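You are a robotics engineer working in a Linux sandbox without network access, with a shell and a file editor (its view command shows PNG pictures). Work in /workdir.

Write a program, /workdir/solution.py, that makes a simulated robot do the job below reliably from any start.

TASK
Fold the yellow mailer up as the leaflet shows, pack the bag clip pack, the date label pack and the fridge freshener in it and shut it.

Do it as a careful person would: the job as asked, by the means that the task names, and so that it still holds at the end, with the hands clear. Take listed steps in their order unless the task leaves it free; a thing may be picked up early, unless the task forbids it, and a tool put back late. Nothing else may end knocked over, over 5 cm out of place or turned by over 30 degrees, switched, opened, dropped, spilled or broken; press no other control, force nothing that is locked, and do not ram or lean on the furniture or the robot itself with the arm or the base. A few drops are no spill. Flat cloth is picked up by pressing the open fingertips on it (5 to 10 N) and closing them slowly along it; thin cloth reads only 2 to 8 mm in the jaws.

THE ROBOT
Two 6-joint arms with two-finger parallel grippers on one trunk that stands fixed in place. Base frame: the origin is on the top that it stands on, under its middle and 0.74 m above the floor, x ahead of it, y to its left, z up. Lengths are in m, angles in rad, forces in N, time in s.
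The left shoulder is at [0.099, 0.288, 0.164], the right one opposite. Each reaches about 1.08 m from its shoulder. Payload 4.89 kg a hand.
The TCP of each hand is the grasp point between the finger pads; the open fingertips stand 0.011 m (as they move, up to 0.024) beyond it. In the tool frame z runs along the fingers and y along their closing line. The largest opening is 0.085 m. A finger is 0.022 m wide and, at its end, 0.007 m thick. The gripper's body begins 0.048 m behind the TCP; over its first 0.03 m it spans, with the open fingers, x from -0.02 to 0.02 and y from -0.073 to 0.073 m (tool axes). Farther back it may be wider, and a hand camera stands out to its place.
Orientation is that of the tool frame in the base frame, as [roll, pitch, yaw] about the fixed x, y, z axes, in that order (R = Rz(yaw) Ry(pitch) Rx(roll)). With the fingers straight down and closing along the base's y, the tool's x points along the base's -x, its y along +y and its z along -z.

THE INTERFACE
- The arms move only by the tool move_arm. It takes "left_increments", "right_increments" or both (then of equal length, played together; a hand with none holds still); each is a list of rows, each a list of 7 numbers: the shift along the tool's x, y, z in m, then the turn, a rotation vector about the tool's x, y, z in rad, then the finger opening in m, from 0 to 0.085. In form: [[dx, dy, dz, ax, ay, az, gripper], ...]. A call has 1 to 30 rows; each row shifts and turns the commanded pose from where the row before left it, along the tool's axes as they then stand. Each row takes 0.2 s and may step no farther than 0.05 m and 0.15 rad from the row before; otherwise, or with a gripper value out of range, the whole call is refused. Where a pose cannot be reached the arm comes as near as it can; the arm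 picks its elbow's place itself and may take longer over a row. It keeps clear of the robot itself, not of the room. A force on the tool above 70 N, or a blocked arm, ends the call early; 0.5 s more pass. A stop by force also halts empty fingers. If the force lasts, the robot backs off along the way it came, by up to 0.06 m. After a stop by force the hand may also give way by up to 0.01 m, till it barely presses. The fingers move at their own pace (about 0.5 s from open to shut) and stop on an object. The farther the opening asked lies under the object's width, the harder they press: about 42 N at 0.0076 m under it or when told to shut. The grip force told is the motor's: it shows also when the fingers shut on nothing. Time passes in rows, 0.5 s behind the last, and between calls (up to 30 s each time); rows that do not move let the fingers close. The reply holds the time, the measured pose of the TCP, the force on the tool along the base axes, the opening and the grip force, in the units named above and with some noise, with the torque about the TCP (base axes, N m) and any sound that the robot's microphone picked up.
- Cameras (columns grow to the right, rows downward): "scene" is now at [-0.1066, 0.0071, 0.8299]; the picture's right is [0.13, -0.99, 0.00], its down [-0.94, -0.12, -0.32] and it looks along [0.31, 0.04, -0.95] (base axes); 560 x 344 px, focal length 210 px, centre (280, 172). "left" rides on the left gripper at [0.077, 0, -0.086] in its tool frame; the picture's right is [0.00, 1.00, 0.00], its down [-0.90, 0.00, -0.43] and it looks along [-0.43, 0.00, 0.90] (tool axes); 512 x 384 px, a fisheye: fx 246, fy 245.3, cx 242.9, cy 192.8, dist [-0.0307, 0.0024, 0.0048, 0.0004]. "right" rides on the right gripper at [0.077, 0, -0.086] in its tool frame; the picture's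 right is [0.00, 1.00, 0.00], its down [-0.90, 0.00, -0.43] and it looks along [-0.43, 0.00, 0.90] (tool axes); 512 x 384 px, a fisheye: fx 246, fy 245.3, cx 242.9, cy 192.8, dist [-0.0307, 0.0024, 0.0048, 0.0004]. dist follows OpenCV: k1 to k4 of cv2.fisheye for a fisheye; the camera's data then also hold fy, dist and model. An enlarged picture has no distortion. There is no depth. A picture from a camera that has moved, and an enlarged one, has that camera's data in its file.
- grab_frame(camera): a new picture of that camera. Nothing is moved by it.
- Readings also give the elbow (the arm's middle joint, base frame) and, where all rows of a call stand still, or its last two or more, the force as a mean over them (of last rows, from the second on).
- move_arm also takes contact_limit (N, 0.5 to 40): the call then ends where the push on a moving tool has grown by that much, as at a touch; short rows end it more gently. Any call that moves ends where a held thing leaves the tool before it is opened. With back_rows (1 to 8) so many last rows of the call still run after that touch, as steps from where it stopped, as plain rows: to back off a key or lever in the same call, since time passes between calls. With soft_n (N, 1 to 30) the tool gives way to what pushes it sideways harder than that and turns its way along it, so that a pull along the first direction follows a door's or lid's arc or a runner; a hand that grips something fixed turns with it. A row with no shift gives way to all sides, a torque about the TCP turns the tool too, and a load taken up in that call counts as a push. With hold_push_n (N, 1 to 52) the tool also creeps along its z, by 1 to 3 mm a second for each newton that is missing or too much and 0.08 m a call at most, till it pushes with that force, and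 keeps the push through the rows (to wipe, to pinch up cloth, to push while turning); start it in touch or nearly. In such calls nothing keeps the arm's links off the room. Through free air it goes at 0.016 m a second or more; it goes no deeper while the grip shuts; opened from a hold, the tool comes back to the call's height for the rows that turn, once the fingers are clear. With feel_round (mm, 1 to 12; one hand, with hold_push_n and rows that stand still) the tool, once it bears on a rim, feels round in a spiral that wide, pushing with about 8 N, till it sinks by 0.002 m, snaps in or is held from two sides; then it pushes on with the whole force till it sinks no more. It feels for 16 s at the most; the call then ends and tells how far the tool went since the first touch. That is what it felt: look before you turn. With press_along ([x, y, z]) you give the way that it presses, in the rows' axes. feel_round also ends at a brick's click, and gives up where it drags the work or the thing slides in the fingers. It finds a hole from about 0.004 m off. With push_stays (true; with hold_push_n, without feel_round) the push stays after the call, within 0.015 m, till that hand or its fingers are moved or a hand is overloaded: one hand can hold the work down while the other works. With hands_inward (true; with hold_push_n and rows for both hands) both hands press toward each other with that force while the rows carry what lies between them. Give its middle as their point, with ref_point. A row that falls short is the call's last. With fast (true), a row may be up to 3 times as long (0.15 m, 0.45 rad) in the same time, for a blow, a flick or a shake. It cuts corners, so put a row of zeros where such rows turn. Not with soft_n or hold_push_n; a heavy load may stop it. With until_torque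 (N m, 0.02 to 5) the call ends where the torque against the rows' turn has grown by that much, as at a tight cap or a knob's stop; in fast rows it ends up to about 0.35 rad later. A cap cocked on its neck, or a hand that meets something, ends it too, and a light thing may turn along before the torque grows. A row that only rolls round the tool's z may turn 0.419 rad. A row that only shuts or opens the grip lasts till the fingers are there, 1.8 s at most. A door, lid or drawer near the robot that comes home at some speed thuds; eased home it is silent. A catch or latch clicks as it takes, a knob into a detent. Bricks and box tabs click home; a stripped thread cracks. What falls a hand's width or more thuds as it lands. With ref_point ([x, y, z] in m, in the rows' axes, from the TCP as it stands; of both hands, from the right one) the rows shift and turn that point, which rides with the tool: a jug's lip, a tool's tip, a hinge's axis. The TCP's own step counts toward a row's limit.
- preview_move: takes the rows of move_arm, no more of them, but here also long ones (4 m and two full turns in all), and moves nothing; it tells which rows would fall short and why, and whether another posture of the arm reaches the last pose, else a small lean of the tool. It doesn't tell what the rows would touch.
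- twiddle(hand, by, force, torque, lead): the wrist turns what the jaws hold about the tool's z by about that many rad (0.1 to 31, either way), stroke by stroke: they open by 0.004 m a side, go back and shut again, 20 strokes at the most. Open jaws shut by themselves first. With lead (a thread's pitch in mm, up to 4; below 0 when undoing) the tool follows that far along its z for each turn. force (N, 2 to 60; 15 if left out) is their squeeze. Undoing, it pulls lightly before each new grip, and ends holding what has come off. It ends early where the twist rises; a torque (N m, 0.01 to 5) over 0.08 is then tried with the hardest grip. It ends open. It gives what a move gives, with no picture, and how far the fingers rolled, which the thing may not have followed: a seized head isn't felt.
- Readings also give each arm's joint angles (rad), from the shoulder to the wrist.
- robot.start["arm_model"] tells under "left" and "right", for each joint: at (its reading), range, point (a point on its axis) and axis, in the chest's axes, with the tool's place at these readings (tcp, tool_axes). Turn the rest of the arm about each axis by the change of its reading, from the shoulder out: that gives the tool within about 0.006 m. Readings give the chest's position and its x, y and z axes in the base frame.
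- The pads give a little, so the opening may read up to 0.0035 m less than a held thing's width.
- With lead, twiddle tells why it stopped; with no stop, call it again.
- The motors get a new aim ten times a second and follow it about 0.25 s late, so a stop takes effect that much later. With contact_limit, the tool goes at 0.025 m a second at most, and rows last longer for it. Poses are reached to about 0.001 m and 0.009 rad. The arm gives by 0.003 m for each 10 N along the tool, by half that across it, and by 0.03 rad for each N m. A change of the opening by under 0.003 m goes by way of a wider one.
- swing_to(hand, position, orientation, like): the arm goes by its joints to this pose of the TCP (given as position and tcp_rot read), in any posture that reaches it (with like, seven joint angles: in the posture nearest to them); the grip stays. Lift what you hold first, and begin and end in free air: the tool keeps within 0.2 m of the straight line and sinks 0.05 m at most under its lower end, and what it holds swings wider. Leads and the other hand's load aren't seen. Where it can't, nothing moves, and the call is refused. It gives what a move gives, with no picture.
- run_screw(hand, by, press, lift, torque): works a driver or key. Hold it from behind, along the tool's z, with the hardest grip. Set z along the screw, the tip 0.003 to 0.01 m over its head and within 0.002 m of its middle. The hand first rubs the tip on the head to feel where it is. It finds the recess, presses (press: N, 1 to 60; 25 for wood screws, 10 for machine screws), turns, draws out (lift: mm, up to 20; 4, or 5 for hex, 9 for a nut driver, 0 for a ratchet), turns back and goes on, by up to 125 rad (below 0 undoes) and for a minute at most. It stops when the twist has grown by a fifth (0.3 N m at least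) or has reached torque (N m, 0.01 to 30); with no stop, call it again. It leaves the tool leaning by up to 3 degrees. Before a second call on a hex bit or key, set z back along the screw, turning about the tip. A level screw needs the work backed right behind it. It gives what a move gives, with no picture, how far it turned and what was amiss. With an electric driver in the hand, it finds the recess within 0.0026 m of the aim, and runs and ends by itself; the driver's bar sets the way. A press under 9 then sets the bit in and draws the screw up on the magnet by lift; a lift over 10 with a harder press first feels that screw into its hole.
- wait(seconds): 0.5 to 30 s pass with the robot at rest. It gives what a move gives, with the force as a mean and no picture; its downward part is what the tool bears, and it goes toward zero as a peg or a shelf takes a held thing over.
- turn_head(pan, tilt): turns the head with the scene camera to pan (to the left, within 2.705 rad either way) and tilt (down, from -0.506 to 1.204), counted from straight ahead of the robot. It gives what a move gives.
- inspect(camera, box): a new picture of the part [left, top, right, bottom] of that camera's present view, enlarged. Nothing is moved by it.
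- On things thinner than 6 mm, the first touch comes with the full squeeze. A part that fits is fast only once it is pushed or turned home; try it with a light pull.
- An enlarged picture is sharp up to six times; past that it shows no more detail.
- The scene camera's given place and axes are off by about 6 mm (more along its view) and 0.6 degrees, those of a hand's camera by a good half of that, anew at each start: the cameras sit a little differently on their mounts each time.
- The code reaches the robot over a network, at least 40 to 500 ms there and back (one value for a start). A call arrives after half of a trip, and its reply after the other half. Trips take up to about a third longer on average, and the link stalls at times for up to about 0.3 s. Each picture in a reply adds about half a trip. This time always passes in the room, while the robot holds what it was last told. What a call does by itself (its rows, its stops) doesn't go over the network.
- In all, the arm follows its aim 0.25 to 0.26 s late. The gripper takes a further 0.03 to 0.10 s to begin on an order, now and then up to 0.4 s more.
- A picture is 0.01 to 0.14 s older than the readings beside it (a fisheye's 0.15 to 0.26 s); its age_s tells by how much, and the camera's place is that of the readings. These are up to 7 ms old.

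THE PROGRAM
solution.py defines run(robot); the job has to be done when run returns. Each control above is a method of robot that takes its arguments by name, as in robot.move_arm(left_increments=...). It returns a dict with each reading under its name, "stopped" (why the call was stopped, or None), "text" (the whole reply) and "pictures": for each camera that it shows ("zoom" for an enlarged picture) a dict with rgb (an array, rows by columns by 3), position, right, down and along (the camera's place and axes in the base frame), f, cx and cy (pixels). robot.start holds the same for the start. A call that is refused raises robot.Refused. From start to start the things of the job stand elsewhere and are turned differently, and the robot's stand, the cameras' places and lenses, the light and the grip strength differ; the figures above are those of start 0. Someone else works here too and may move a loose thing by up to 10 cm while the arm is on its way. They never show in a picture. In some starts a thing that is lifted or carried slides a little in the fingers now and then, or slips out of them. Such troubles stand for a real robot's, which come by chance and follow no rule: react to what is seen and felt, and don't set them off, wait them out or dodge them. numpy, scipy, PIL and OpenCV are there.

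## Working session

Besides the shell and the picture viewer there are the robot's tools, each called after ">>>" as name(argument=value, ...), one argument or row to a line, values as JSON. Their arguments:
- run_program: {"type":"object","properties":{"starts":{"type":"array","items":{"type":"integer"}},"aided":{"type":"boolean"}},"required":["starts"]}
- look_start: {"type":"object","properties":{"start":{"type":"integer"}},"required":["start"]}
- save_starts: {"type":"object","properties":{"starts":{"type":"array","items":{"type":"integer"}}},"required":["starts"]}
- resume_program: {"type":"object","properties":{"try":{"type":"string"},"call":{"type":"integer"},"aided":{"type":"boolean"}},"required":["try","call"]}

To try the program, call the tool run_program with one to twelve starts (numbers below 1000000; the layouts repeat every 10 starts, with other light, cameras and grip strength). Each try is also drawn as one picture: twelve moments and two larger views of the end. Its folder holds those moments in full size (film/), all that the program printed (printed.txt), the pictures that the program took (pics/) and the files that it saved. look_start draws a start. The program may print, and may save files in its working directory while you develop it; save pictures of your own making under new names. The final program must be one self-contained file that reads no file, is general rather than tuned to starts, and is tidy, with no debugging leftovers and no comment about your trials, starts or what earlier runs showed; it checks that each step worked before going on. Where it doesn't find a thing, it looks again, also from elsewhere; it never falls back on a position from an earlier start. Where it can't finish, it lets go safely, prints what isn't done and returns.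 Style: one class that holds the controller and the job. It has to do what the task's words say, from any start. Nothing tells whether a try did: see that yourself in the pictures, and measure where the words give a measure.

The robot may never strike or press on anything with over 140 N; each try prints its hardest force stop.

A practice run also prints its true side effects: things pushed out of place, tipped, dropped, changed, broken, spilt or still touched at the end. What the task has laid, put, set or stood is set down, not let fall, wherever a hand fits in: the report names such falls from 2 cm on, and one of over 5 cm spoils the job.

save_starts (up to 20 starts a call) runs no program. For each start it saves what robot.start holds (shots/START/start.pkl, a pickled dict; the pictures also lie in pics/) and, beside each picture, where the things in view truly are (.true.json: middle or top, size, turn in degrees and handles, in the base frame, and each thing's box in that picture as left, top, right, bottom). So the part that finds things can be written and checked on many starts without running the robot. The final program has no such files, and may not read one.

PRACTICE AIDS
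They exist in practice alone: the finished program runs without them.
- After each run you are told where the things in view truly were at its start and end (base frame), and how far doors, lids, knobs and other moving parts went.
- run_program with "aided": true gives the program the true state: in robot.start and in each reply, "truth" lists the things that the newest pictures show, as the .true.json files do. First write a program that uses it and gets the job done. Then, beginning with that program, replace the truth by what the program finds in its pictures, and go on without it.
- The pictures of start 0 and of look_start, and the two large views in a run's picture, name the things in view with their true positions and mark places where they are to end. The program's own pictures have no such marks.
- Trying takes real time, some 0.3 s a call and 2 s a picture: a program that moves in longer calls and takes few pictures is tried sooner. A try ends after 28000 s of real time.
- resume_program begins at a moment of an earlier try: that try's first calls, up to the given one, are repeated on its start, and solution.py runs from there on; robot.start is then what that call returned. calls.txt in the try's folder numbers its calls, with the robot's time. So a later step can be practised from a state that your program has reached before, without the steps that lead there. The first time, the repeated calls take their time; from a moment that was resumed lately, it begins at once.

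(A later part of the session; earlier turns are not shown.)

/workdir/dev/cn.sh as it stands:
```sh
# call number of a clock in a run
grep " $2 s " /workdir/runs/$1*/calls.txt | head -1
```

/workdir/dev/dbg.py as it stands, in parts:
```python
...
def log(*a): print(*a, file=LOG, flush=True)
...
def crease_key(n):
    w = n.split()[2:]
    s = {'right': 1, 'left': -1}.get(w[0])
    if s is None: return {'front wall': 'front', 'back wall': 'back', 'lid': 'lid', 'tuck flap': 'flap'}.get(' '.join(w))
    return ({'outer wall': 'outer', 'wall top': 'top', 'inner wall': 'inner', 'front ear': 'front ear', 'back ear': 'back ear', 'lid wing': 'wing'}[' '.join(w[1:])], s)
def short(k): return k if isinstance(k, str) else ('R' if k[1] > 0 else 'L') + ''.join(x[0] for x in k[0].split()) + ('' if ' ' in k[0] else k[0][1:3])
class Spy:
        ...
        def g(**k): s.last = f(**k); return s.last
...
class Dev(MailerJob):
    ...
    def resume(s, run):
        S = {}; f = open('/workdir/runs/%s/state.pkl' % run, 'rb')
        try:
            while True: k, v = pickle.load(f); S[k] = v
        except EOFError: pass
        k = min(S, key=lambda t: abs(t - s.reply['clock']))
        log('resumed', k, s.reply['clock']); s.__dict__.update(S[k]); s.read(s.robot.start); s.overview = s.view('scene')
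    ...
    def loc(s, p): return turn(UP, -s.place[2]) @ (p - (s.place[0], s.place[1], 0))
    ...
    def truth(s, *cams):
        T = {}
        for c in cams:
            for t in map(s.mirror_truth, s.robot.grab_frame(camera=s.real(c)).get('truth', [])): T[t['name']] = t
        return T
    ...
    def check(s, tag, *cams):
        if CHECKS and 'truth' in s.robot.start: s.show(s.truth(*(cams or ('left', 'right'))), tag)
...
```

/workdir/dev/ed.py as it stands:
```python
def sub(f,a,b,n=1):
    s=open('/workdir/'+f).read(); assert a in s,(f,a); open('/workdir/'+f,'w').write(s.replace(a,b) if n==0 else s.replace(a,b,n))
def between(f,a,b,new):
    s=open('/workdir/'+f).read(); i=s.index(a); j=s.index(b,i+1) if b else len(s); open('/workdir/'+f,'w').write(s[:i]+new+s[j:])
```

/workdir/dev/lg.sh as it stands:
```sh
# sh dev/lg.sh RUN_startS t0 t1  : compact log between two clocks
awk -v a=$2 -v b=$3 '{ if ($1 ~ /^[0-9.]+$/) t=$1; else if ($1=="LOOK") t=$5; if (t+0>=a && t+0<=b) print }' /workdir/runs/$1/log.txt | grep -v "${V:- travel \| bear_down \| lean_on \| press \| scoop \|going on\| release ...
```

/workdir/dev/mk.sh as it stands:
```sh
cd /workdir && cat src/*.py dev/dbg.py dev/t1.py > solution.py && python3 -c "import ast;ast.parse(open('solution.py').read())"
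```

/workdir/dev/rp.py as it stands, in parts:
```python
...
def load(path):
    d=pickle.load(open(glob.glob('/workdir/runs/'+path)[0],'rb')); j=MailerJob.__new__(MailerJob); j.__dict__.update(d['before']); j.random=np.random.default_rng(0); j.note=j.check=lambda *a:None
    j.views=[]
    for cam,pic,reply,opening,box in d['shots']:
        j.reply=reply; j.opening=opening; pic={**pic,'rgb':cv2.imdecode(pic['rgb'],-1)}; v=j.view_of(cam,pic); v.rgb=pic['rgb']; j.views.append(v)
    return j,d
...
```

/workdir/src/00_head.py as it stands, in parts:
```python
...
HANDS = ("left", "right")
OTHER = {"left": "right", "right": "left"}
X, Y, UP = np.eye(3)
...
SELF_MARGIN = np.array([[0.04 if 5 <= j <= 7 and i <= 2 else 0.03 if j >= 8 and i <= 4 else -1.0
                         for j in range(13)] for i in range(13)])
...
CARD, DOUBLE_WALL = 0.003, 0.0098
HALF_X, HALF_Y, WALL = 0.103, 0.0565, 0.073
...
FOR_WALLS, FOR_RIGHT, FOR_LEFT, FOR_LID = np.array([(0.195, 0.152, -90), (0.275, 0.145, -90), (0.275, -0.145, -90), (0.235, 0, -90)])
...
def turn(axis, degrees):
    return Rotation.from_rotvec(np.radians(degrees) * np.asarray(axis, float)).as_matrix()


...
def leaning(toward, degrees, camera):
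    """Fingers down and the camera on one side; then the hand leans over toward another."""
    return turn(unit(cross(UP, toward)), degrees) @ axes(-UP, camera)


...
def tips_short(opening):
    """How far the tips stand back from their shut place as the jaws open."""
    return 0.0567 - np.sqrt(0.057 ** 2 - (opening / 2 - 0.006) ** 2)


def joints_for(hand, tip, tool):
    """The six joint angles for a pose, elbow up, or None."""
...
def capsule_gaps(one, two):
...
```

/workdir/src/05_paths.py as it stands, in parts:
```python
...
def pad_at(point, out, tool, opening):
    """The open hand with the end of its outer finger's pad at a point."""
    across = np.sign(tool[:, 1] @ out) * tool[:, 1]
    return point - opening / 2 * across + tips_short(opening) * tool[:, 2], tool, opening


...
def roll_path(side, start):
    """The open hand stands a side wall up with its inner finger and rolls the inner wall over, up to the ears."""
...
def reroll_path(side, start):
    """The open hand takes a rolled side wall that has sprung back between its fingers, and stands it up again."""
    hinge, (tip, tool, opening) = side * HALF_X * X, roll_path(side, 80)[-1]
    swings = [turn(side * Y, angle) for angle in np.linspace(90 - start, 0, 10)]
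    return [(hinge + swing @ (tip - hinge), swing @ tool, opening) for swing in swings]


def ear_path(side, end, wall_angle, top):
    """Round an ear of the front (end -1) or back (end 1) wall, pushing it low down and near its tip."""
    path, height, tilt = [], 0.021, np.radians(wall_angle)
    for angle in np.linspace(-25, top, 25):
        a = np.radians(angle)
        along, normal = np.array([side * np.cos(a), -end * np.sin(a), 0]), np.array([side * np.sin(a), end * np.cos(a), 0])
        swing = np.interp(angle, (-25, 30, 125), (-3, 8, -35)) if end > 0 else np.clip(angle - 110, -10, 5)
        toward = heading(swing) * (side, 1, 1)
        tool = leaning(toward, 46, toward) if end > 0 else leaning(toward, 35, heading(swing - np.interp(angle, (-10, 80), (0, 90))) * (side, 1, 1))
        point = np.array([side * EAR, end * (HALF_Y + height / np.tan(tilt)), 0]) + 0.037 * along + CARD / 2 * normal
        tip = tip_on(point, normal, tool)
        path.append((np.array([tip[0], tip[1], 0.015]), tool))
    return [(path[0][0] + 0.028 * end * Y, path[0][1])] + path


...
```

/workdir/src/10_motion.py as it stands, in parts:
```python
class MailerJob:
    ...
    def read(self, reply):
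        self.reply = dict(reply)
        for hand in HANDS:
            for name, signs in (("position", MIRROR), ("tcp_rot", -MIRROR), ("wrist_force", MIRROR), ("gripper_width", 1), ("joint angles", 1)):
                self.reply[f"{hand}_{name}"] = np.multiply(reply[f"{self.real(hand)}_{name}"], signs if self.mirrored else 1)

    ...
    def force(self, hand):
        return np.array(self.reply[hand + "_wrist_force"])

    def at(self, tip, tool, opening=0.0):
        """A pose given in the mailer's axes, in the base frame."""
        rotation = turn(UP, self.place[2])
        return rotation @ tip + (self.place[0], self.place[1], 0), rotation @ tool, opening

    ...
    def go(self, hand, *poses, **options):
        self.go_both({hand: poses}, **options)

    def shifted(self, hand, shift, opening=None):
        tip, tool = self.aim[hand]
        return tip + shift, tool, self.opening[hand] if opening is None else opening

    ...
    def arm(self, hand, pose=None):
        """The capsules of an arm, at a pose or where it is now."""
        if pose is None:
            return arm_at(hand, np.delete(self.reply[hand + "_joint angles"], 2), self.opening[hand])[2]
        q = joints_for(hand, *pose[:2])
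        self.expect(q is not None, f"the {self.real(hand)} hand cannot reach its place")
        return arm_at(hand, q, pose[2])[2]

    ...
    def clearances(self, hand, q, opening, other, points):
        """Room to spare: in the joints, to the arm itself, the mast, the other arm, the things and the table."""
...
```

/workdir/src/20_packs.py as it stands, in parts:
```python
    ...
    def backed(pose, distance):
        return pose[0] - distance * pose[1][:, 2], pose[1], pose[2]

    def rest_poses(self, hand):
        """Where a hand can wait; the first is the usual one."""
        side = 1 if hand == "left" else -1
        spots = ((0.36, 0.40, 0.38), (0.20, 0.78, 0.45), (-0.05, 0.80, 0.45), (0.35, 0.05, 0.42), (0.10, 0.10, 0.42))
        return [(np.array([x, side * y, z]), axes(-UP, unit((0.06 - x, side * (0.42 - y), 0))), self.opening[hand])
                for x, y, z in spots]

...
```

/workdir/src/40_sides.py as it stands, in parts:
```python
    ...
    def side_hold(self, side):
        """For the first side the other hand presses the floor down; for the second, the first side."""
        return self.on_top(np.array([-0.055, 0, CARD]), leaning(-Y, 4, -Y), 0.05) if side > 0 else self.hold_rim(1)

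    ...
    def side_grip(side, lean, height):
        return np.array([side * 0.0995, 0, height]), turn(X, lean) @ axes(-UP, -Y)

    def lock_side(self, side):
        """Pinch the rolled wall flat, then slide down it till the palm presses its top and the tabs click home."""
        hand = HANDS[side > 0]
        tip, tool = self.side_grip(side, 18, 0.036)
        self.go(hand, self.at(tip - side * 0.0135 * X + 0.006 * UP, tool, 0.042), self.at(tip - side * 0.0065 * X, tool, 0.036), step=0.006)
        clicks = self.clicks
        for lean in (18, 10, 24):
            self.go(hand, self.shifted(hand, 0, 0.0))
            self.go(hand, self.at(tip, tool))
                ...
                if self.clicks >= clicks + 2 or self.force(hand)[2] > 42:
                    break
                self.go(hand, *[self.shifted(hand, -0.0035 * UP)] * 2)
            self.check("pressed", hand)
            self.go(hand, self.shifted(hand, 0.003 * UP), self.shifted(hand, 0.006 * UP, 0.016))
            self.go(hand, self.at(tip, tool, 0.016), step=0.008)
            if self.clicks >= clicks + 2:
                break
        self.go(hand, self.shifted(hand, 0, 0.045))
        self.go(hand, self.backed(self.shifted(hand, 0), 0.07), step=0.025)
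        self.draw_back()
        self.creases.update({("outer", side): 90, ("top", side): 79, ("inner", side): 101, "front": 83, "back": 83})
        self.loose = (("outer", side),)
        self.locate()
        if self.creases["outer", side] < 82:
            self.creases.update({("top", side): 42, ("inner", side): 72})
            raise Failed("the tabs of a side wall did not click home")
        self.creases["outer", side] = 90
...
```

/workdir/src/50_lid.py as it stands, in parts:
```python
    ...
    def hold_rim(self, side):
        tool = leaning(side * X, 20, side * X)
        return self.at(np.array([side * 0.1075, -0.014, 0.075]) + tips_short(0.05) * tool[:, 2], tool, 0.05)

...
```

```bash
cd /workdir && cat src/50_lid.py; sed -n 95,130p src/05_paths.py; sh dev/lg.sh 078_start41 585 625 | cut -c1-200 | head -30
```

```text
    # ---- Packing ----

    def bring_to_middle(self):
        self.bring_to(FOR_LID - (max(0, 0.615 - self.walls[1]), 0, 0), 0.02)

    def in_mailer(self, hand, name, top):
        """Whether the camera of a hand above the mailer shows this pack in it."""
        inside = placed(grid(np.linspace(-0.085, 0.085, 35), np.linspace(-0.05, 0.05, 21), [top]), self.place)
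        return (kinds_at(self.view(hand), inside) == PACK_COLOURS[name]).mean() > 0.02

    def pack_in(self, name):
        """Lay a pack in the middle of the box, on those that lie there."""
        self.bring_to_middle()
        height = CARD + sum(PACKS[other][2] for other in self.packed)
        if name not in self.packs:
            self.find_packs()
        if not self.grasps(name, self.packs[name]):
            self.put_aside(pack_points(name, self.packs[name]))
        options = self.grasps(name, self.packs[name])
        self.expect(options, f"no hand gets round the {name}")
        hand, style = options[0]
        if not self.take(hand, name, style):
            self.find_packs()
            raise Failed(f"the {name} was not taken up")

        def pose_in_box():
            middle = self.at(0.005 * Y, np.eye(3))[0]
            turns = (-90 * style[0],) if PACKS[name][0] < 0.09 else (0, 180)
            return max((self.grasp_pose(name, (*middle[:2], self.place[2] + angle), style, height) for angle in turns),
                       key=lambda pose: self.room_at(hand, [pose])[0])

        for _ in range(3):
            pose, before = pose_in_box(), self.place
            self.make_way(hand, self.room_at(hand, [pose, self.backed(pose, 0.1)])[1])
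            self.expect(self.carry(hand, name, pose[0] + (0.10 - height) * UP, pose[1]), f"the {name} has slipped out")
            found = self.fit_place(self.mailer_views())
            self.place = found.place if found.share > 0.45 else before
            if np.abs((self.place - before) / (0.006, 0.006, 4)).max() < 1:
                break
        laid = self.set_down(hand, name, pose, 0.012, 0.11 - height)
        self.expect(laid or self.in_mailer(hand, name, height + PACKS[name][2]), f"the {name} is not in the mailer")
        self.packed.append(name)

    # ---- Shutting ----

    def hold_rim(self, side):
        tool = leaning(side * X, 20, side * X)
        return self.at(np.array([side * 0.1075, -0.014, 0.075]) + tips_short(0.05) * tool[:, 2], tool, 0.05)

    def fold_wing(self, side):
        hand = HANDS[side > 0]
        path = [self.at(*pose) for pose in wing_path(side, self.creases, 165)]
        self.hold_and_approach(OTHER[hand], self.hold_rim(-side), self.backed(path[0], 0.05))
        self.loose = ("lid", ("wing", side))
        self.go(hand, *path, path[-1], step=0.014)
        self.check("wing", hand)
        self.go(hand, *path[-3:11:-2], self.backed(path[12], 0.06), step=0.02)
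        self.creases["wing", side] = 90
        self.locate()
        self.expect(self.creases["wing", side] > 83, "a wing of the lid does not stay in")

    def fold_flap(self):
        path = [self.at(*pose) for pose in flap_path(self.creases, X)]
        self.hold_and_approach("right", self.hold_rim(1), self.backed((*path[0][:2], 0.06), 0.06), 18)
        self.loose = ("flap",)
        self.go("left", (*path[0][:2], 0.06), (*path[0][:2], 0.04), step=0.02)
        self.squeeze("left", CARD)
        self.go("left", *path[1:], path[-1], step=0.01)
        self.check("flap", "left")
        self.go("left", *path[-2:7:-1])
        self.go("left", self.shifted("left", 0, 0.05))
        self.go("left", self.backed(self.shifted("left", 0), 0.06))
        self.creases["flap"] = 52
        self.locate()
        self.expect(self.creases["flap"] > 40, "the tuck flap does not stay bent")

    def lower_lid(self):
        path = [self.at(*pose) for pose in closing_path(self.creases, -X)]
        self.hold_and_approach("right", self.hold_rim(1), self.backed(path[0], 0.04), 18)
        self.loose = ("lid", "flap")
        self.go("left", *path, path[-1], step=0.01)
        self.check("closing", "left")
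        self.go("left", self.shifted("left", 0.02 * UP), self.shifted("left", 0.10 * UP), step=0.005)
        self.release("right", 0.1)
        self.creases.update(back=90, lid=90, flap=88)
        self.locate()

    def press_lid(self):
        """Push a lid home that has come up a little, with its flap still inside."""
        tool, rises = leaning(-X, 10, -X), np.linspace(lid_rise(self.creases) + 12, -2, 20)
        path = [self.on_top(outer_face(with_rise(self.creases, rise), "lid", 0, FLAP - 0.02)[0], tool) for rise in rises]
        self.make_way("left")
        self.travel("left", self.backed(path[0], 0.04))
        self.loose = ("lid", "flap")
        self.go("left", *path, path[-1], step=0.01)
        self.go("left", self.shifted("left", 0.02 * UP), self.shifted("left", 0.10 * UP), step=0.005)
        self.creases.update(back=90, lid=90, flap=88)
        self.locate()

    def open_lid(self):
        """Push a half shut lid open again by the edge of its flap."""
        tool, start, path = leaning(Y, 5, -X), lid_rise(self.creases), []
        for rise in np.linspace(start, 135, 18):
            shape = with_rise({**self.creases, "flap": np.interp(rise, (start, 135), (self.creases["flap"], 100))}, rise)
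            path.append(self.at(outer_face(shape, "flap", 0, FLAP_END)[0] - 0.014 * Y + 0.022 * tool[:, 2], tool))
        first = (path[0][0] - 0.01 * turn(UP, self.place[2]) @ Y, *path[0][1:])
        self.hold_and_approach("right", self.hold_rim(1), self.backed(first, 0.06))
        self.loose = ("lid", "flap")
        self.go("left", first, *path, path[-1], step=0.015)
        self.check("opened", "left")
        self.go("left", *path[-2:3:-1], self.backed(path[4], 0.09))
        self.creases.update(back=85, lid=5, flap=58)
        self.locate(trust=0.02)
        self.expect(lid_rise(self.creases) > 75, "the lid does not stay open")

    def shut(self):
        """Wings and tuck flap bent, then the lid lowered with them inside."""
        def tucked():
            return lid_rise(self.creases) < 30 and self.creases["flap"] > 75

        self.locate()
        if not tucked():
            if lid_rise(self.creases) < 75:
                self.open_lid()
            self.bring_to_middle()
            for side in (1, -1):
                if self.creases["wing", side] < 83:
                    self.fold_wing(side)
            if self.creases["flap"] < 40:
                self.fold_flap()
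            self.lower_lid()
        if tucked() and lid_rise(self.creases) > 9:
            self.press_lid()
        self.expect(tucked() and lid_rise(self.creases) < 11, "the lid does not stay shut")
def wing_path(side, creases, top):
    """Round a wing of the standing lid till it lies nearly on the lid. The tips push it low down, so that the lid gives little."""
    path, behind = [], outer_face(creases, "lid", 0, LID)[1]
    for angle in np.linspace(-22, top, 26):
        radius, gives = np.interp(angle, (30, 100), (0.051, 0.044)), np.interp(angle, (0, 20, 50, 80, 110, 170), (0, 0.01, 0.016, 0.01, 0, -0.01))
        point, normal, along = outer_face({**creases, ("wing", side): angle}, ("wing", side), side * (WING + radius), LID + 0.042)
        tool = axes(-along - np.interp(angle, (0, 60), (0.4, 0.55)) * normal, -Y)
        path.append((tip_on(point - gives * behind, normal, tool), tool))
    return path


def flap_path(creases, camera):
    """The tuck flap between the fingers, turned forward about its crease while the lid leans back."""
    path = []
    for angle in np.linspace(0, 105, 16):
        point, normal, along = outer_face({**creases, "flap": angle, "lid": creases["lid"] - 0.15 * angle}, "flap", 0, FLAP + 0.03)
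        path.append((point - CARD / 2 * normal, axes(-along, camera)))
    return path


def closing_path(creases, camera):
    """The front finger of the open hand brings the lid down by its flap and tucks that in; the rear one presses it home.

    The rear tip keeps sliding toward the flap: a drag the other way would curl it.
    """
    path, opening, start = [], 0.044, lid_rise(creases)
    for rise in [*np.arange(start, 58, -3), *range(56, -3, -2)]:
        shape = with_rise({**creases, "back": np.interp(rise, (70, 105), (90, creases["back"])),
                           "flap": np.interp(rise, (56, min(start, 85)), (119, creases["flap"] + 8))}, rise)
        tool = leaning(Y, np.interp(rise, (0, 24, 32, 56, 110), (-12, -19, -19, -8, 40)), camera)
        if rise > 56:
            point, out = outer_face(shape, "flap", 0, FLAP + np.interp(rise, (56, 85), (0.041, 0.025)))[0], -Y
        else:
            point, out = outer_face(shape, "lid", 0, LID + np.interp(rise, (-2, 14, 28, 56), (0.096, 0.088, 0.07, 0.066)))[0], Y
        path.append(pad_at(point, out, tool, opening))
    return path
585.6 pinch_front r [48 -56 45] e [-2.2 0.9 -0.2] F [1 0 0] w35.2 
586.6 squeeze r [48 -56 45] e [-0 -0 0.3] F [0 0 0] w2.9/20N 
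592.6 lead r [51 -57 45] e [1 -0.9 -0.3] F [2 -1 6] w2.9/19N 
593.6 unpinch r [51 -58 43] e [0.9 -1.3 -1.6] F [0 0 0] w35.1 
594.8 unpinch r [50 -58 110] e [-0.7 -0.3 1.5] F [0 0 0] w35.1 
LK34 locate 594.8 pics 3 share 0.58 err [0.9 0.9 -0.3] Rtop-11 Rfe-6 Rwin+4 flap+3
 M[1 -1 2.]/-90.0/t0 Rtop=79 front=90 Rfe=90 Rinn=100 Rout=90 lid=-12 back=89 Lfe=-18 Rbe=90
LK35 confirm 604.3 pics 3 share 0.67 err [0.9 0.9 -0.3] Rtop-11 Rwin+4 Rfe-6
right_position: [0.3829, -0.0217, 0.0588]
right_tcp_rot: [-3.141, 0.799, -1.62]
right_wrist_force: [-0.
 note RETRY a move was stopped: out of reach [side_wall, fold_ear, hold_and_approach, press, go, go_both]
right_position: [0.3808, -0.0845, 0.1196]
right_tcp_rot: [3.141, 0.799, -1.62]
right_wrist_force: [0.0,
LK36 locate 609.9 pics 3 share 0.68 err [0.8 0.8 -0 ] Rtop-11 Rfe-6 Rwin-4
 M[1 -1 2.]/-90.0/t0 Rtop=79 Rout=90 Rinn=100 Rfe=90 front=90 lid=-12 back=89
LK37 confirm 614.6 pics 3 share 0.66 err [0.8 0.8 -0 ] Rtop-11 Rwin-4 Rfe-6
```

```bash
cd /workdir && cat dev/dr.sh; grep -n "tight" -B12 dev/dry.py | head -60; cat > dev/f30.py <<'EOF'
exec(open('dev/rp.py').read())
j,d=load('078_start41/looks/035*'); j.reply=d['shots'][0][2]
P=np.concatenate([j.room,[[0,0,0]]])
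def cl(h,pose,other): return (j.clearances(h,joints_for(h,*pose[:2]),pose[2],other,P)*1000).round()
far=j.arm('left',j.rest_poses('left')[0])
print(j.place)
for place in (j.place.copy(),FOR_LEFT,FOR_LEFT+(-.01,-.01,0),FOR_LEFT+(.01,.01,0),FOR_LEFT+(.02,0,0)):
    j.place=place
    for lean in (20,14,8):
        tool=leaning(X,lean,X); pose=j.at(np.array([0.1075,-0.014,0.068])+tips_short(.05)*tool[:,2],tool,.05)
        A=j.arm('right',pose); g=capsule_gaps(A,A)-SELF_MARGIN
        print(place,lean,cl('right',pose,far),np.unravel_index(g.argmin(),g.shape))
j.place=FOR_RIGHT
for side,pl in((1,FOR_RIGHT),(-1,FOR_LEFT)):
  j.place=pl; h=HANDS[side>0]; far=j.arm(OTHER[h],j.rest_poses(OTHER[h])[0])
  for p in reroll_path(side,46)[::3]: print(side,cl(h,j.backed(j.at(*p),.05),far),cl(h,j.at(*p),far))
EOF
python3 dev/f30.py
```

```text
cd /workdir; export OMP_NUM_THREADS=1 OPENBLAS_NUM_THREADS=1
echo $* | tr ' ' '\n' | xargs -P2 -I{} sh -c 'python3 dev/dry.py {} > /tmp/o{}.txt 2>&1'
for s in $*; do echo == $s; grep -h "${G:-STROKE\|FAIL\|RETRY\|PARK}" /tmp/d$s/log.txt | cut -c1-220; grep -v ^FAIL /tmp/o$s.txt | tail -4 | cut -c1-220; done
12-            rows=k.get(h+'_increments')
13-            if not rows: continue
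14-            p=np.array(n[h+'_position']); R=Rotation.from_euler('xyz',n[h+'_tcp_rot']).as_matrix(); count=len(rows)
15-            for r in rows:
16-                assert np.linalg.norm(r[:3])<=0.05 and np.linalg.norm(r[3:6])<=0.15,r
17-                p=p+R@r[:3]; R=R@Rotation.from_rotvec(r[3:6]).as_matrix(); q=joints_for(h,p+TIP*R[:,2],R)
18-                assert q is not None
19-                if len([1 for x in HANDS if k.get(x+'_increments')])==1:
20-                    c=s.job.clearances(s.job.real(h),q,r[6],s.job.arm(OTHER[s.job.real(h)]),np.concatenate([s.job.room,[[0,0,0]]]))[:5]
21-                    worst=min(worst,(round(c.min(),3),'lim self mast other room'.split()[c.argmin()],h))
22-            n[h+'_position']=p; n[h+'_tcp_rot']=Rotation.from_matrix(R).as_euler('xyz'); n[h+'_joint angles']=np.insert(q,2,0); n[h+'_gripper_width']=r[6]
23-            n[h+'_wrist_force']=[0,0,0]
24:        if worst[0]<0.005: print('  tight',n['clock'],[f.name for f in __import__('traceback').extract_stack()[::-1] if f.name not in ('move','go','go_both','follow','move_arm')][:2],worst)
[  0.275  -0.148 -90.26 ]
[  0.275  -0.148 -90.26 ] 20 [ 19. -13. 137. 280.  29.  65.] (np.int64(1), np.int64(9))
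[  0.275  -0.148 -90.26 ] 14 [ 23.   8. 177. 320.  34.  65.] (np.int64(1), np.int64(9))
[  0.275  -0.148 -90.26 ] 8 [ 27.  29. 179. 355.  52.  65.] (np.int64(0), np.int64(5))
[  0.275  -0.145 -90.   ] 20 [ 20. -10. 141. 285.  31.  65.] (np.int64(1), np.int64(9))
[  0.275  -0.145 -90.   ] 14 [ 23.  11. 180. 324.  37.  65.] (np.int64(1), np.int64(9))
[  0.275  -0.145 -90.   ] 8 [ 28.  31. 179. 358.  55.  65.] (np.int64(0), np.int64(5))
[  0.265  -0.155 -90.   ] 20 [ 18. -30. 124. 265.  15.  65.] (np.int64(1), np.int64(9))
[  0.265  -0.155 -90.   ] 14 [ 20.  -8. 170. 310.  15.  65.] (np.int64(1), np.int64(9))
[  0.265  -0.155 -90.   ] 8 [ 24.  15. 181. 350.  30.  65.] (np.int64(1), np.int64(9))
[  0.285  -0.135 -90.   ] 20 [ 22.  10. 155. 302.  51.  65.] (np.int64(1), np.int64(9))
[  0.285  -0.135 -90.   ] 14 [ 26.  28. 182. 335.  61.  65.] (np.int64(0), np.int64(5))
[  0.285  -0.135 -90.   ] 8 [ 32.  38. 177. 364.  77.  65.] (np.int64(2), np.int64(6))
[  0.295  -0.145 -90.   ] 20 [ 24.  14. 143. 292.  65.  65.] (np.int64(1), np.int64(9))
[  0.295  -0.145 -90.   ] 14 [ 28.  32. 174. 323.  71.  65.] (np.int64(0), np.int64(5))
[  0.295  -0.145 -90.   ] 8 [ 33.  40. 179. 352.  87.  65.] (np.int64(2), np.int64(6))
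1 [ -8. -29.  91. 217. 142.  54.] [ 21.  28.  80. 198. 125.  25.]
1 [ 29.  34.  78. 190. 109.  72.] [ 43.  63.  72. 170. 104.  35.]
1 [ 73.  69.  76. 147.  87.  86.] [ 78.  69.  72. 134.  87.  42.]
1 [121.  59.  85. 102.  73.  93.] [118.  60.  80. 102.  75.  46.]
-1 [ -8. -29.  91. 217. 197.  54.] [ 21.  28.  80. 198. 179.  25.]
-1 [ 29.  34.  78. 190. 204.  72.] [ 43.  63.  72. 170. 185.  35.]
-1 [ 73.  69.  76. 147. 192.  86.] [ 78.  69.  72. 134. 192.  42.]
-1 [121.  59.  85. 102. 179.  93.] [118.  60.  80. 102. 181.  46.]
```

```bash
cd /workdir && sh dev/cn.sh 078_start45 485.6; cat > dev/t1.py <<'EOF'


GUARD, CHECKS, UNTIL = False, True, 99
def main(j):
    j.resume('078_start45'); hand, side = 'right', 1
    def show(tag):
        T = j.truth('right', 'left'); log('   T', tag, [(short(crease_key(n)), t['now'], np.round(j.loc(np.array(t['centre'])) * 1000, 1)) for n, t in T.items() if 'now' in t and short(crease_key(n)) in ('Rinn', 'Rtop', 'Rout')], np.round(j.loc(np.array(T['yellow mailer']['centre'])) * 1000, 1) if 'yellow mailer' in T else '')
    show('start')
    for k in range(7):
        j.go(hand, *[j.shifted(hand, -0.0035 * UP)] * 2); show(k)
    for k in range(6):
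        j.go(hand, *[j.shifted(hand, 0.0035 * UP)] * 2); show(k)
    j.go(hand, j.shifted(hand, 0, 0.016)); show('open')
    j.go(hand, j.shifted(hand, 0, 0.0)); show('squeezed')
    j.go(hand, j.shifted(hand, 0, 0.0088)); show('light')
    for k in range(5):
        j.go(hand, *[j.shifted(hand, -0.0035 * UP)] * 2); show(k)
EOF
sh dev/mk.sh
```

```text
269 485.6 s move_arm
```

>>> resume_program(
  try="078_start45",
  call=269,
  aided=true,
)

```text
start 45: the program ran to its end; ended at 512 s after 66 calls; force stops 0; side effects: kit box back is still touched; kit box left dust is still touched; kit box left back ear is still touched; kit box right side is still touched; kit box right roll is still touched; picture: runs/079_start45/film.png
truly, at the start (base frame, m): yellow mailer middle [0.193, -0.019, 0.002], turned -72.0 degrees; bag clip pack middle [0.088, 0.272, 0.009], turned -177.0 degrees; yellow mailer inside top [0.197, -0.018, 0.003], turned -72.0 degrees; date label pack middle [0.251, 0.233, 0.008], turned -133.0 degrees; fridge freshener middle [0.109, -0.266, 0.009], turned -61.0 degrees; yellow mailer right lid wing middle [0.405, -0.077, 0.002], turned to 0.0 degrees (shut 90.0, open 0.0); mailer leaflet middle [0.427, -0.448, 0.133], turned -101.0 degrees; yellow mailer left lid wing middle [0.333, 0.15, 0.002], turned to 0.0 degrees (shut 90.0, open 0.0); yellow mailer right back ear middle [0.318, -0.111, 0.002], turned to 0.0 degrees (shut 90.0, open 0.0); yellow mailer tuck flap middle [0.453, 0.063, 0.002], turned to -0.0 degrees (shut 90.0, open 0.0); yellow mailer lid middle [0.369, 0.037, 0.002], turned to -0.0 degrees (shut 90.0, open 0.0); yellow mailer right inner wall middle [0.26, -0.228, 0.002], turned to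 0.0 degrees (shut 90.0, open 0.0); yellow mailer right wall top middle [0.248, -0.19, 0.002], turned to 0.0 degrees (shut 90.0, open 0.0)
truly, at the end (base frame, m): yellow mailer middle [0.275, 0.147, 0.002], turned -90.0 degrees; bag clip pack middle [-0.029, 0.222, 0.009], turned -177.0 degrees; yellow mailer inside top [0.279, 0.147, 0.003], turned -90.0 degrees; date label pack middle [0.42, 0.4, 0.008], turned -180.0 degrees; fridge freshener middle [0.066, -0.221, 0.009], turned -61.0 degrees; yellow mailer right outer wall middle [0.274, 0.043, 0.038], turned to 89.8 degrees (shut 90.0, open 0.0); yellow mailer right inner wall middle [0.274, 0.05, 0.039], turned to 92.9 degrees (shut 90.0, open 0.0); yellow mailer left back ear middle [0.332, 0.272, 0.037], turned to 0.9 degrees (shut 90.0, open 0.0); yellow mailer right front ear middle [0.239, 0.047, 0.039], turned to 89.7 degrees (shut 90.0, open 0.0); yellow mailer right wall top middle [0.274, 0.047, 0.075], turned to 87.5 degrees (shut 90.0, open 0.0); yellow mailer left outer wall middle [0.275, 0.287, 0.002], turned to 0.4 degrees (shut 90.0, open 0.0); yellow mailer left lid wing middle [0.339, 0.264, 0.129], turned to -21.5 degrees (shut 90.0, open 0.0); yellow mailer left wall top middle [0.275, 0.327, 0.002], turned to -0.0 degrees (shut 90.0, open 0.0); yellow mailer back wall middle [0.332, 0.146, 0.038], turned to 88.9 degrees (shut 90.0, open 0.0); yellow mailer front wall middle [0.214, 0.147, 0.038], turned to 83.5 degrees (shut 90.0, open 0.0); yellow mailer right lid wing middle [0.329, 0.027, 0.129], turned to 0.0 degrees (shut 90.0, open 0.0)
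truly, parts that move: yellow mailer right lid wing turns from 90 (shut) to 0 (open) degrees: 0 at the start, 0 to 0 on the way, 0 at the end; yellow mailer left lid wing turns from 90 (shut) to 0 (open) degrees: 0 at the start, -21.6 to 0.2 on the way, -21.5 at the end; yellow mailer right back ear turns from 90 (shut) to 0 (open) degrees: 0 at the start, -13.2 to 151.1 on the way, 90 at the end; yellow mailer tuck flap turns from 90 (shut) to 0 (open) degrees: -0 at the start, -0 to 11.4 on the way, 1.3 at the end; yellow mailer lid turns from 90 (shut) to 0 (open) degrees: -0 at the start, -0.1 to 35.2 on the way, 14.5 at the end; yellow mailer right inner wall turns from 90 (shut) to 0 (open) degrees: 0 at the start, 0 to 131.8 on the way, 92.9 at the end; yellow mailer right wall top turns from 90 (shut) to 0 (open) degrees: 0 at the start, -1 to 87.5 on the way, 87.5 at the end; yellow mailer left back ear turns from 90 (shut) to 0 (open) degrees: 0 at the start, -13.2 to 1.1 on the way, 0.9 at the end
```

```bash
cd /workdir && sed -E 's/array\(//g; s/[][(),'"'"']//g; s/  +/ /g' runs/079_start45/log.txt | cut -c1-200
```

```text
resumed 485.6 485.6
 T start Rout 90.4 100.8 -0.1 38. Rinn 120.8 93.8 -0.1 42. Rtop 58.8 96.8 -0.1 76. -3.2 -0.9 2. 
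487.1 main r 98 0 14 e -1.5 0.3 1.8 F -4 0 3 w9.9/2N H 4 -1 5 
 T 0 Rout 90.4 100.8 -0.1 38. Rinn 120.2 93.8 -0.1 42. Rtop 59.3 96.8 -0.1 76. -2.2 -0.9 2. 
488.4 main r 98 0 13 e -1.8 0.1 4.2 F -4 0 8 w9.8 H3 1 4 
 T 1 Rout 90.4 100.8 -0.1 38. Rinn 119.9 93.8 -0.1 42. Rtop 59.7 96.8 -0.1 76. -2.2 -0.9 2. 
489.6 main r 97 -1 13 e -2.1 -0.6 7.2 F -1 0 16 w9.8 H 2 -1 8 
 T 2 Rout 90.3 100.8 -0.1 38. Rinn 118.8 93.8 -0.1 42. Rtop 60.7 96.8 -0.1 76. -2.2 -0.9 2. 
490.8 main r 97 -1 12 e -2.1 -0.9 10.1 F -3 0 23 w9.8 H3 0 3 
 T 3 Rout 90.2 100.8 -0.1 38. Rinn 116.7 93.8 -0.1 42. Rtop 62.9 96.8 -0.1 76. -2.2 -0.9 2. 
492.1 main r 97 -1 12 e -2.2 -0.8 13. F 1 -4 32 w9.8/2N H3 0 2 
 T 4 Rout 90.1 100.8 -0.1 38. Rinn 112.8 93.8 -0.1 41. Rtop 66.8 96.8 -0.1 76. -2.2 -0.9 2. 
493.3 main r 97 -1 11 e -2.6 -0.9 16. F 2 -5 40 w9.9/2N H 2 -2 3 
 T 5 Rout 90.0 100.8 -0.1 38. Rinn 108.5 93.8 -0.1 41. Rtop 71.0 96.8 -0.1 76. -3.2 -0.9 2. 
494.5 main r 97 -1 10 e -2.6 -0.9 18.8 F 2 -6 44 w10.6/3N H 2 -2 8 
 T 6 Rout 90.1 100.8 -0.1 38. Rinn 102.1 93.8 -0.1 40. Rtop 77.2 96.8 -0.1 75. -3.2 -0.9 2. 
495.7 main r 97 -1 10 e -2.5 -0.9 15. F 1 -5 36 w10.1/2N H 3 -2 6 heard: click click
 T 0 Rout 89.9 100.8 -0.1 38. Rinn 99.7 93.8 -0.1 40. Rtop 80.6 96.8 -0.1 75. -3.2 -0.9 2. 
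496.9 main r 97 -1 10 e -2.2 -0.6 11.4 F 0 -3 28 w9.6 H 2 -2 6 
 T 1 Rout 89.7 100.8 -0.1 38. Rinn 97.2 93.8 -0.1 39. Rtop 83.2 97.8 -0.1 75. -3.2 0.1 2. 
498.1 main r 97 0 10 e -2.1 -0.4 8. F -3 -3 20 w9.6 H3 0 3 
 T 2 Rout 89.7 100.8 -0.1 38. Rinn 96.5 93.8 -0.1 39. Rtop 83.8 97.8 -0.1 75. -3.2 0.1 2. 
499.3 main r 97 0 10 e -2. -0. 4.9 F -6 0 11 w9.6 H 3 -1 2 
 T 3 Rout 89.7 100.8 -0.1 38. Rinn 96.5 93.8 -0.1 39. Rtop 83.8 97.8 -0.1 75. -3.2 0.1 2. 
500.5 main r 98 0 11 e -1.4 0. 2.1 F -7 1 3 w9.6 H 4 -1 5 
 T 4 Rout 89.7 100.8 -0.1 38. Rinn 96.5 94.8 -0.1 39. Rtop 83.8 97.8 -0.1 75. -2.2 -0.9 2. 
501.8 main r 99 0 12 e -0.8 -0.1 -0. F -5 2 -2 w10.1/2N H 5 -1 3 
 T 5 Rout 89.7 101.8 -0.1 40. Rinn 96.5 94.8 -0.1 41. Rtop 83.8 97.8 -0.1 76. -2.2 -0.9 2. 
503.4 main r 98 0 12 e -1.1 -0.3 -0.3 F 1 -1 0 w15.9 H-1 -1 8 
 T open Rout 89.7 99.8 -2.1 38. Rinn 96.7 92.8 -2.1 39. Rtop 82.7 95.8 -2.1 75. -4.2 -0.9 2. 
504.6 main r 97 0 12 e -0.9 0.5 0.2 F -2 1 1 w9.7/21N H 3 -2 3 
 T squeezed Rout 89.7 100.8 -2.1 38. Rinn 97.7 94.8 -2.1 40. Rtop 82.6 97.8 -2.1 75. -2.2 -1.9 2. 
506.0 main r 98 0 12 e -0.8 0.7 0.2 F -4 1 -2 w10.0 H3 0 1 
 T light Rout 89.7 100.8 -2.1 38. Rinn 98.8 93.8 -2.1 40. Rtop 81.5 97.8 -2.1 75. -3.2 -1.9 2. 
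507.2 main r 98 1 11 e -0.8 0.9 2.7 F -3 0 4 w9.5 H4 0 3 
 T 0 Rout 89.7 100.8 -2.1 38. Rinn 98.9 93.8 -2.1 40. Rtop 81.4 97.8 -2.1 75. -3.2 -0.9 2. 
508.4 main r 98 1 11 e -0.9 0.8 5.8 F -2 -1 11 w9.5 H 4 -1 6 
 T 1 Rout 89.8 100.8 -2.1 38. Rinn 98.9 93.8 -2.1 40. Rtop 81.4 96.8 -2.1 75. -3.2 -0.9 2. 
509.8 main r 97 0 10 e -1.2 0. 8.6 F -2 -1 19 w9.5 H 3 -2 4 
 T 2 Rout 89.7 100.8 -2.1 38. Rinn 97.7 93.8 -2.1 39. Rtop 82.6 97.8 -2.1 75. -3.2 -0.9 2. 
511.0 main r 97 0 10 e -1.4 -0.2 11.7 F 1 -2 28 w9.5 H 3 -1 6 
 T 3 Rout 89.7 100.8 -2.1 38. Rinn 95.3 93.8 -2.1 39. Rtop 85.1 96.8 -2.1 75. -3.2 -0.9 2. 
512.2 main r 97 0 10 e -1.5 -0.1 14.9 F 2 -1 34 w9.5 H 2 -1 4 
 T 4 Rout 89.8 100.8 -2.1 38. Rinn 93.0 93.8 -2.1 39. Rtop 87.4 96.8 -2.1 75. -3.2 -0.9 2. 
```

```bash
cd /workdir && for r in runs/076_start3* runs/078_start4*; do echo $(basename $r) $(grep "lock_side.*heard" $r/log.txt | sed -E 's/.*lock_side ([lr]) \[([^]]*)\].*F \[([^]]*)\] (w[^ ]*).*heard:/\1 F \3 \4/; s/  +/ /g' | tr '\n' '|') $(grep "TRUTH pressed" $r/log.txt | grep -o "[RL]top=[0-9]*" | tr '\n' ' ') grip $(grep -m1 " squeeze " $r/log.txt | grep -o "/[0-9]*N"); done
```

```text
076_start30 r F 9 2 50 w9.4/14N click, click|l F 3 -5 15 w9.7 click, click| Rtop=82 Rtop=79 Ltop=81 grip /25N
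076_start31 r F 4 -4 41 w9.7/4N click, click|l F 2 -2 25 w9.7/3N click, click| Rtop=80 Rtop=75 Ltop=80 grip /36N
076_start32 r F 0 -1 31 w15.7 click, click|l F -1 -2 23 w9.1/3N click, click| Rtop=78 Rtop=75 Ltop=81 grip /32N
076_start33 r F -2 -1 20 w9.7/2N click, click| Rtop=81 grip /27N
076_start34 r F 3 -5 44 w9.5/4N click, click|l F 0 -2 15 w9.1/2N click, click| Rtop=80 Rtop=84 Ltop=80 grip /32N
076_start35 r F 3 -1 40 w10.6/4N click, click|r F 3 -1 40 w10.6/4N click, click|l F -3 0 20 w10.0/2N click, click| Rtop=80 Rtop=82 Ltop=84 grip /20N
076_start36 r F 2 -2 45 w9.6/3N click, click|l F -12 -3 40 w9.4/14N click, click| Rtop=85 Rtop=77 Ltop=80 grip /25N
076_start37 r F 5 -2 38 w9.4/11N click, click|l F -5 -2 26 w9.5/8N click, click| Rtop=80 Rtop=74 Ltop=80 grip /22N
076_start38 r F -1 -2 30 w16.3 click, click|l F -1 -1 23 w9.2/3N click, click| Rtop=74 Rtop=73 Ltop=80 grip /36N
076_start39 grip
078_start40 r F -3 -3 28 w16.5 click, click|l F -1 -2 23 w9.1/3N click, click| Rtop=69 Rtop=80 Rtop=74 Ltop=80 grip /32N
078_start41 r F 4 -5 46 w9.5/4N click, click|l F -9 2 21 w10.0/5N click, click| Rtop=84 Rtop=79 Ltop=82 grip /18N
078_start42 r F 4 -2 31 w10.2/3N click, click| Rtop=81 Rtop=81 Ltop=86 grip /15N
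078_start43 l F -7 0 39 w10.0/4N click, click|l F -7 0 39 w10.0/4N click, click| Rtop=72 Rtop=83 Rtop=84 Ltop=89 grip /18N
078_start44 r F 5 -3 37 w9.3/3N click, click|l F -5 2 22 w10.6/3N click, click|l F -5 2 22 w10.6/3N click, click| Rtop=81 Rtop=82 Ltop=82 grip /20N
078_start45 r F -1 1 -1 w16.3 click, click| Rtop=73 grip /16N
078_start46 r F -4 0 13 w9.5 click, click|l F -4 2 22 w10.1/4N click, click|l F -4 2 22 w10.1/4N click, click| Rtop=80 Rtop=74 Ltop=81 grip /19N
078_start47 r F 0 0 32 w16.0 click, click|l F 1 -2 22 w9.4 click, click| Rtop=78 Rtop=80 Ltop=81 grip /20N
078_start48 r F 3 -2 46 w9.1/4N click, click|l F -1 0 24 w9.1/4N click, click| Rtop=81 Rtop=80 Ltop=81 grip /37N
078_start49 grip
```

```bash
cd /workdir && cat > dev/e1.py <<'EOF'
from ed import *
f='src/40_sides.py'
between(f,'''    def lock_side(self, side):''','''        self.go(hand, self.shifted(hand, 0, 0.045))
        self.go(hand, self.backed''','''    def press_home(self, hand):
        """Press till both tabs have clicked and sit firmly. Where friction holds the wall up, easing off lets it settle."""
        clicks = self.clicks
        for _ in range(3):
            for _ in range(9):
                if self.force(hand)[2] > (24 if self.clicks >= clicks + 2 else 43):
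                    break
                self.go(hand, *[self.shifted(hand, -0.0035 * UP)] * 2)
            home = self.clicks >= clicks + 2
            self.check("pressed", hand)
            for _ in range(3):
                if self.force(hand)[2] > 12:
                    self.go(hand, *[self.shifted(hand, 0.0035 * UP)] * 2)
            if home:
                return True
        return self.clicks > clicks

    def lock_side(self, side):
        """Pinch the rolled wall flat, then slide down it till the palm presses its top and the tabs click home."""
        hand = HANDS[side > 0]
        tip, tool = self.side_grip(side, 18, 0.036)
        self.go(hand, self.at(tip - side * 0.0135 * X + 0.006 * UP, tool, 0.042), self.at(tip - side * 0.0065 * X, tool, 0.036), step=0.006)
        for lean in (18, 10, 24):
            self.go(hand, self.shifted(hand, 0, 0.0))
            self.go(hand, self.at(tip, tool))
            self.check("shut", hand)
            self.go(hand, self.at(tip, tool, 0.014))
            self.go(hand, self.at(*self.side_grip(side, lean, 0.016), 0.014), step=0.006)
            self.go(hand, self.shifted(hand, 0, DOUBLE_WALL - 0.001))
            home = self.press_home(hand)
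            self.go(hand, self.shifted(hand, 0.003 * UP), self.shifted(hand, 0.006 * UP, 0.016))
            self.go(hand, self.at(tip, tool, 0.016), step=0.008)
            if home:
                break
''')
sub(f,'else self.hold_rim(1)','else self.hold_rim(1, 11)')
sub('src/50_lid.py','''    def hold_rim(self, side):
        tool = leaning(side * X, 20, side * X)''','''    def hold_rim(self, side, lean=20):
        tool = leaning(side * X, lean, side * X)''')
between('src/05_paths.py','    hinge, (tip, tool, opening) = side * HALF_X * X, roll_path(side, 80)[-1]','def ear_path','''    hinge, (tip, tool, opening), path = side * HALF_X * X, roll_path(side, 80)[-1], []
    pad = tip - side * opening / 2 * X - tips_short(opening) * tool[:, 2]
    for angle in np.linspace(90 - start, 0, 10):
        touch = hinge + turn(side * Y, angle) @ (pad - hinge)
        path.append(pad_at(touch, -side * X, turn(side * Y, 0.6 * angle) @ tool, opening + 0.0004 * angle))
    return path


''')
EOF
(cd dev && python3 e1.py); cat > dev/f30.py <<'EOF'
exec(open('dev/rp.py').read())
j,d=load('078_start41/looks/035*'); j.reply=d['shots'][0][2]
P=np.concatenate([j.room,[[0,0,0]]])
def cl(h,pose,other): return (j.clearances(h,joints_for(h,*pose[:2]),pose[2],other,P)*1000).round()
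j.place=FOR_LEFT; side=-1
paths={'be':ear_path(side,1,88,156),'fe':ear_path(side,-1,88,156),'roll':roll_path(side,25),'re':reroll_path(side,46),'lock':[(*j.side_grip(side,l,h),.042) for l in (10,18,24) for h in (.036,.012)],
 'raise':[(np.array([-.114,0,.074+.0]),leaning(-X,-12,-Y),.06)]}
for lean in (20,11):
    O=j.arm('right',j.hold_rim(1,lean)); print(lean,{k:np.min([cl('left',j.at(*p),O) for p in v],0)[3] for k,v in paths.items()})
for side,pl in((1,FOR_RIGHT),(-1,FOR_LEFT)):
  j.place=pl; h=HANDS[side>0]; far=j.arm(OTHER[h],j.rest_poses(OTHER[h])[0])
  for p in reroll_path(side,40)[::3]: print(side,p[0],p[2],cl(h,j.backed(j.at(*p),.05),far),cl(h,j.at(*p),far))
print(roll_path(1,80)[-1])
EOF
python3 dev/f30.py;  sh dev/lg.sh 078_start49 437 640 | cut -c1-200 | head -50
```

```text
20 {'be': np.float64(155.0), 'fe': np.float64(147.0), 'roll': np.float64(107.0), 're': np.float64(108.0), 'lock': np.float64(108.0), 'raise': np.float64(119.0)}
11 {'be': np.float64(162.0), 'fe': np.float64(157.0), 'roll': np.float64(107.0), 're': np.float64(107.0), 'lock': np.float64(115.0), 'raise': np.float64(103.0)}
1 [0.137 0.005 0.042] 0.0692160471254967 [ 11.   2.  91. 210. 123.  53.] [ 28.  37.  83. 196. 115.  17.]
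1 [0.119 0.004 0.05 ] 0.06254938045883003 [ 47.  63.  80. 180. 100.  74.] [ 55.  74.  74. 163.  97.  32.]
1 [0.099 0.004 0.051] 0.05588271379216336 [ 84.  66.  78. 140.  84.  86.] [ 86.  66.  74. 131.  85.  41.]
1 [0.081 0.003 0.047] 0.049216047125496695 [120.  59.  84. 102.  73.  89.] [117.  60.  80. 103.  75.  42.]
-1 [-0.137  0.005  0.042] 0.0692160471254967 [ 11.   2.  91. 210. 206.  53.] [ 28.  37.  83. 196. 186.  17.]
-1 [-0.119  0.004  0.05 ] 0.06254938045883003 [ 47.  63.  80. 180. 204.  74.] [ 55.  74.  74. 163. 190.  32.]
-1 [-0.099  0.004  0.051] 0.05588271379216336 [ 84.  66.  78. 140. 189.  86.] [ 86.  66.  74. 131. 189.  41.]
-1 [-0.081  0.003  0.047] 0.049216047125496695 [120.  59.  84. 102. 179.  89.] [117.  60.  80. 103. 181.  42.]
(array([0.081, 0.002, 0.05 ]), array([[ 0.   , -0.988, -0.156],
       [-0.951, -0.048,  0.305],
       [-0.309,  0.149, -0.939]]), np.float64(0.049216047125496695))
437.3 fold_front l [27 -95 114] e [-0.3 -0.1 0.6] F [0 -1 0] w0.0 H[3 2 28] 
LK31 locate 437.3 pics 3 share 0.68 front~0.3 err [0 0.1 -0.3] Rwin-4
 M[0 -0 2.]/-92.0/t0 front=79 Rfe=-20 Lfe=-20
#### MARK 3 back_wall () clock 437.3
LK32 confirm 449.8 pics 3 share 0.79 err [0 0.1 -0.3] Rwin-4
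455.1 raise_back l [56 307 -27] e [0.6 0.1 -0.1] F [0 0 0] w0.0 H[0 0 22] 
455.9 raise_back l [56 297 -27] e [0.6 -0.3 -0.1] F [0 1 -1] w0.0 H[0 0 23] 
461.5 raise_back l [55 183 187] e [-0.1 0.2 0.3] F [0 0 -1] w0.0 H[1 -1 22] 
 TRUTH rising M[0 -0 3.]/-93.0/t0 flap=5 Rfe=-20 lid=12 back=49 front=79
464.9 raise_back l [56 -104 160] e [1 0.6 0.6] F [0 0 0] w0.0 H[1 -1 21] 
 TRUTH up M[0 -0 2.]/-93.0/t0 flap=3 Rfe=-20 lid=8 front=79 back=129
468.1 raise_back l [57 145 266] e [2 0.2 -0.9] F [0 0 0] w0.0 H[1 -1 22] 
LK33 locate 468.1 pics 3 share 0.83 back~0.3 lid~0.5 flap~0.6 err [-0.3 -0.1 0.5] flap+3
 M[-0 0 2.]/-93.0/t0 Rfe=-20 front=79 back=58
484.2 fold_back l [80 25 40] e [0.2 11.3 14 ] F [-5 11 40] w0.0 H[4 -6 33] 
 TRUTH over M[1 -11 2.]/-90.0/t0 Rbe=2 Rfe=-20 lid=77 flap=68 front=79
487.4 fold_back l [79 143 74] e [-1.4 -1 -0.4] F [0 0 0] w0.0 H[3 -4 34] 
LK34 locate 497.6 pics 5 share 0.78 back~0.4 lid~0.7 flap~0.6 err [-0.2 -0.1 -0.3] Rwin+5 lid-4 flap+6 Lwin+7
 M[-0 0 2.]/-90.0/t0 lid=28 flap=41 Rfe=-20 back=8 front=79
 note RETRY the back wall does not stay up [back_wall, fold_back, expect]
LK35 locate 504.5 pics 3 share 0.70 err [-3.6 -0.2 0.4] Rfe+8 Rwin-3 front+3 back-7 lid-4 Lfe-7
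 M[-0 4 11.]/-91.0/t9 Rfe=-20 front=79 back=9 flap=41 lid=28 Lfe=-20
LK36 confirm 514.6 pics 3 share 0.62 err [-3.6 -0.2 0.4] Rfe+8 lid-4 Rwin-3 front+3 back-7
519.9 raise_back l [54 255 86] e [-1.1 -0.1 -0.5] F [0 1 0] w0.0 H[4 0 23] 
520.7 raise_back l [55 246 87] e [-0.2 0 0.3] F [0 0 0] w0.0 H[3 -1 23] 
526.4 raise_back l [55 170 166] e [0.4 -0.5 -0.5] F [0 0 0] w0.0 H[4 0 23] 
 TRUTH rising M[-0 3 2.]/-91.0/t0 flap=41 Rfe=-20 lid=37 back=27 front=79
529.7 raise_back l [57 -87 144] e [1.6 1 -0.2] F [0 0 0] w0.0 H[4 -1 23] 
 TRUTH up M[-0 3 2.]/-91.0/t0 Rfe=-20 flap=51 front=79 lid=51 back=54 Lfe=-20
532.0 raise_back l [55 138 245] e [0.2 -0.1 -0.1] F [1 0 -1] w0.0 H[3 0 23] 
LK37 locate 532.0 pics 3 share 0.83 back~0.5 lid~0.5 flap~0.5 err [-0.9 -0.3 0.3]
 M[-0 1 2.]/-91.0/t0 Rfe=-20 flap=47 lid=38 front=79 back=25
 note RETRY the back wall has not come up [back_wall, raise_back, expect]
LK38 locate 538.1 pics 3 share 0.87 err [-1.1 -0.3 0.3]
 M[-0 1 2.]/-91.0/t0 flap=47 Rfe=-20 lid=38 back=25 front=79
LK39 confirm 542.5 pics 3 share 0.78 err [-1.1 -0.3 0.3]
547.3 raise_back l [55 153 165] e [-0 -0.2 -0.3] F [0 0 1] w0.0 H[1 -1 24] 
548.1 raise_back l [55 144 166] e [-0.4 0.8 0.3] F [0 1 2] w0.0 H[1 -1 23] 
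553.7 raise_back l [55 163 155] e [-0 0.1 0.7] F [1 0 0] w0.0 H[1 -2 24] 
 TRUTH rising M[-0 1 2.]/-91.0/t0 flap=48 lid=41 Rfe=-20 back=26 front=79
557.0 raise_back l [55 -78 133] e [0.1 -0.2 -1.3] F [0 0 1] w0.0 H[1 -1 24] 
 TRUTH up M[-0 1 2.]/-91.0/t0 flap=50 Rfe=-20 lid=65 front=79 back=80
559.2 raise_back l [54 134 234] e [-0.5 -0.9 2.5] F [0 0 0] w0.0 H[1 -2 24] 
LK40 locate 559.2 pics 3 share 0.82 back~0.5 lid~0.5 flap~0.5 err [-0.9 -0.2 0.3]
 M[-0 1 2.]/-91.0/t0 flap=47 Rfe=-20 lid=38 front=79 back=26
 note RETRY the back wall has not come up [back_wall, raise_back, expect]
LK41 locate 573.3 pics 3 share 0.84 err [-0.7 0.1 0.3]
 M[0 1 2.]/-91.0/t0 flap=47 lid=38
LK42 confirm 582.1 pics 3 share 0.75 err [-0.7 0.1 0.3]
586.9 raise_back l [56 151 167] e [0.6 -0.1 0.7] F [0 0 0] w0.0 H[5 -1 26] 
```

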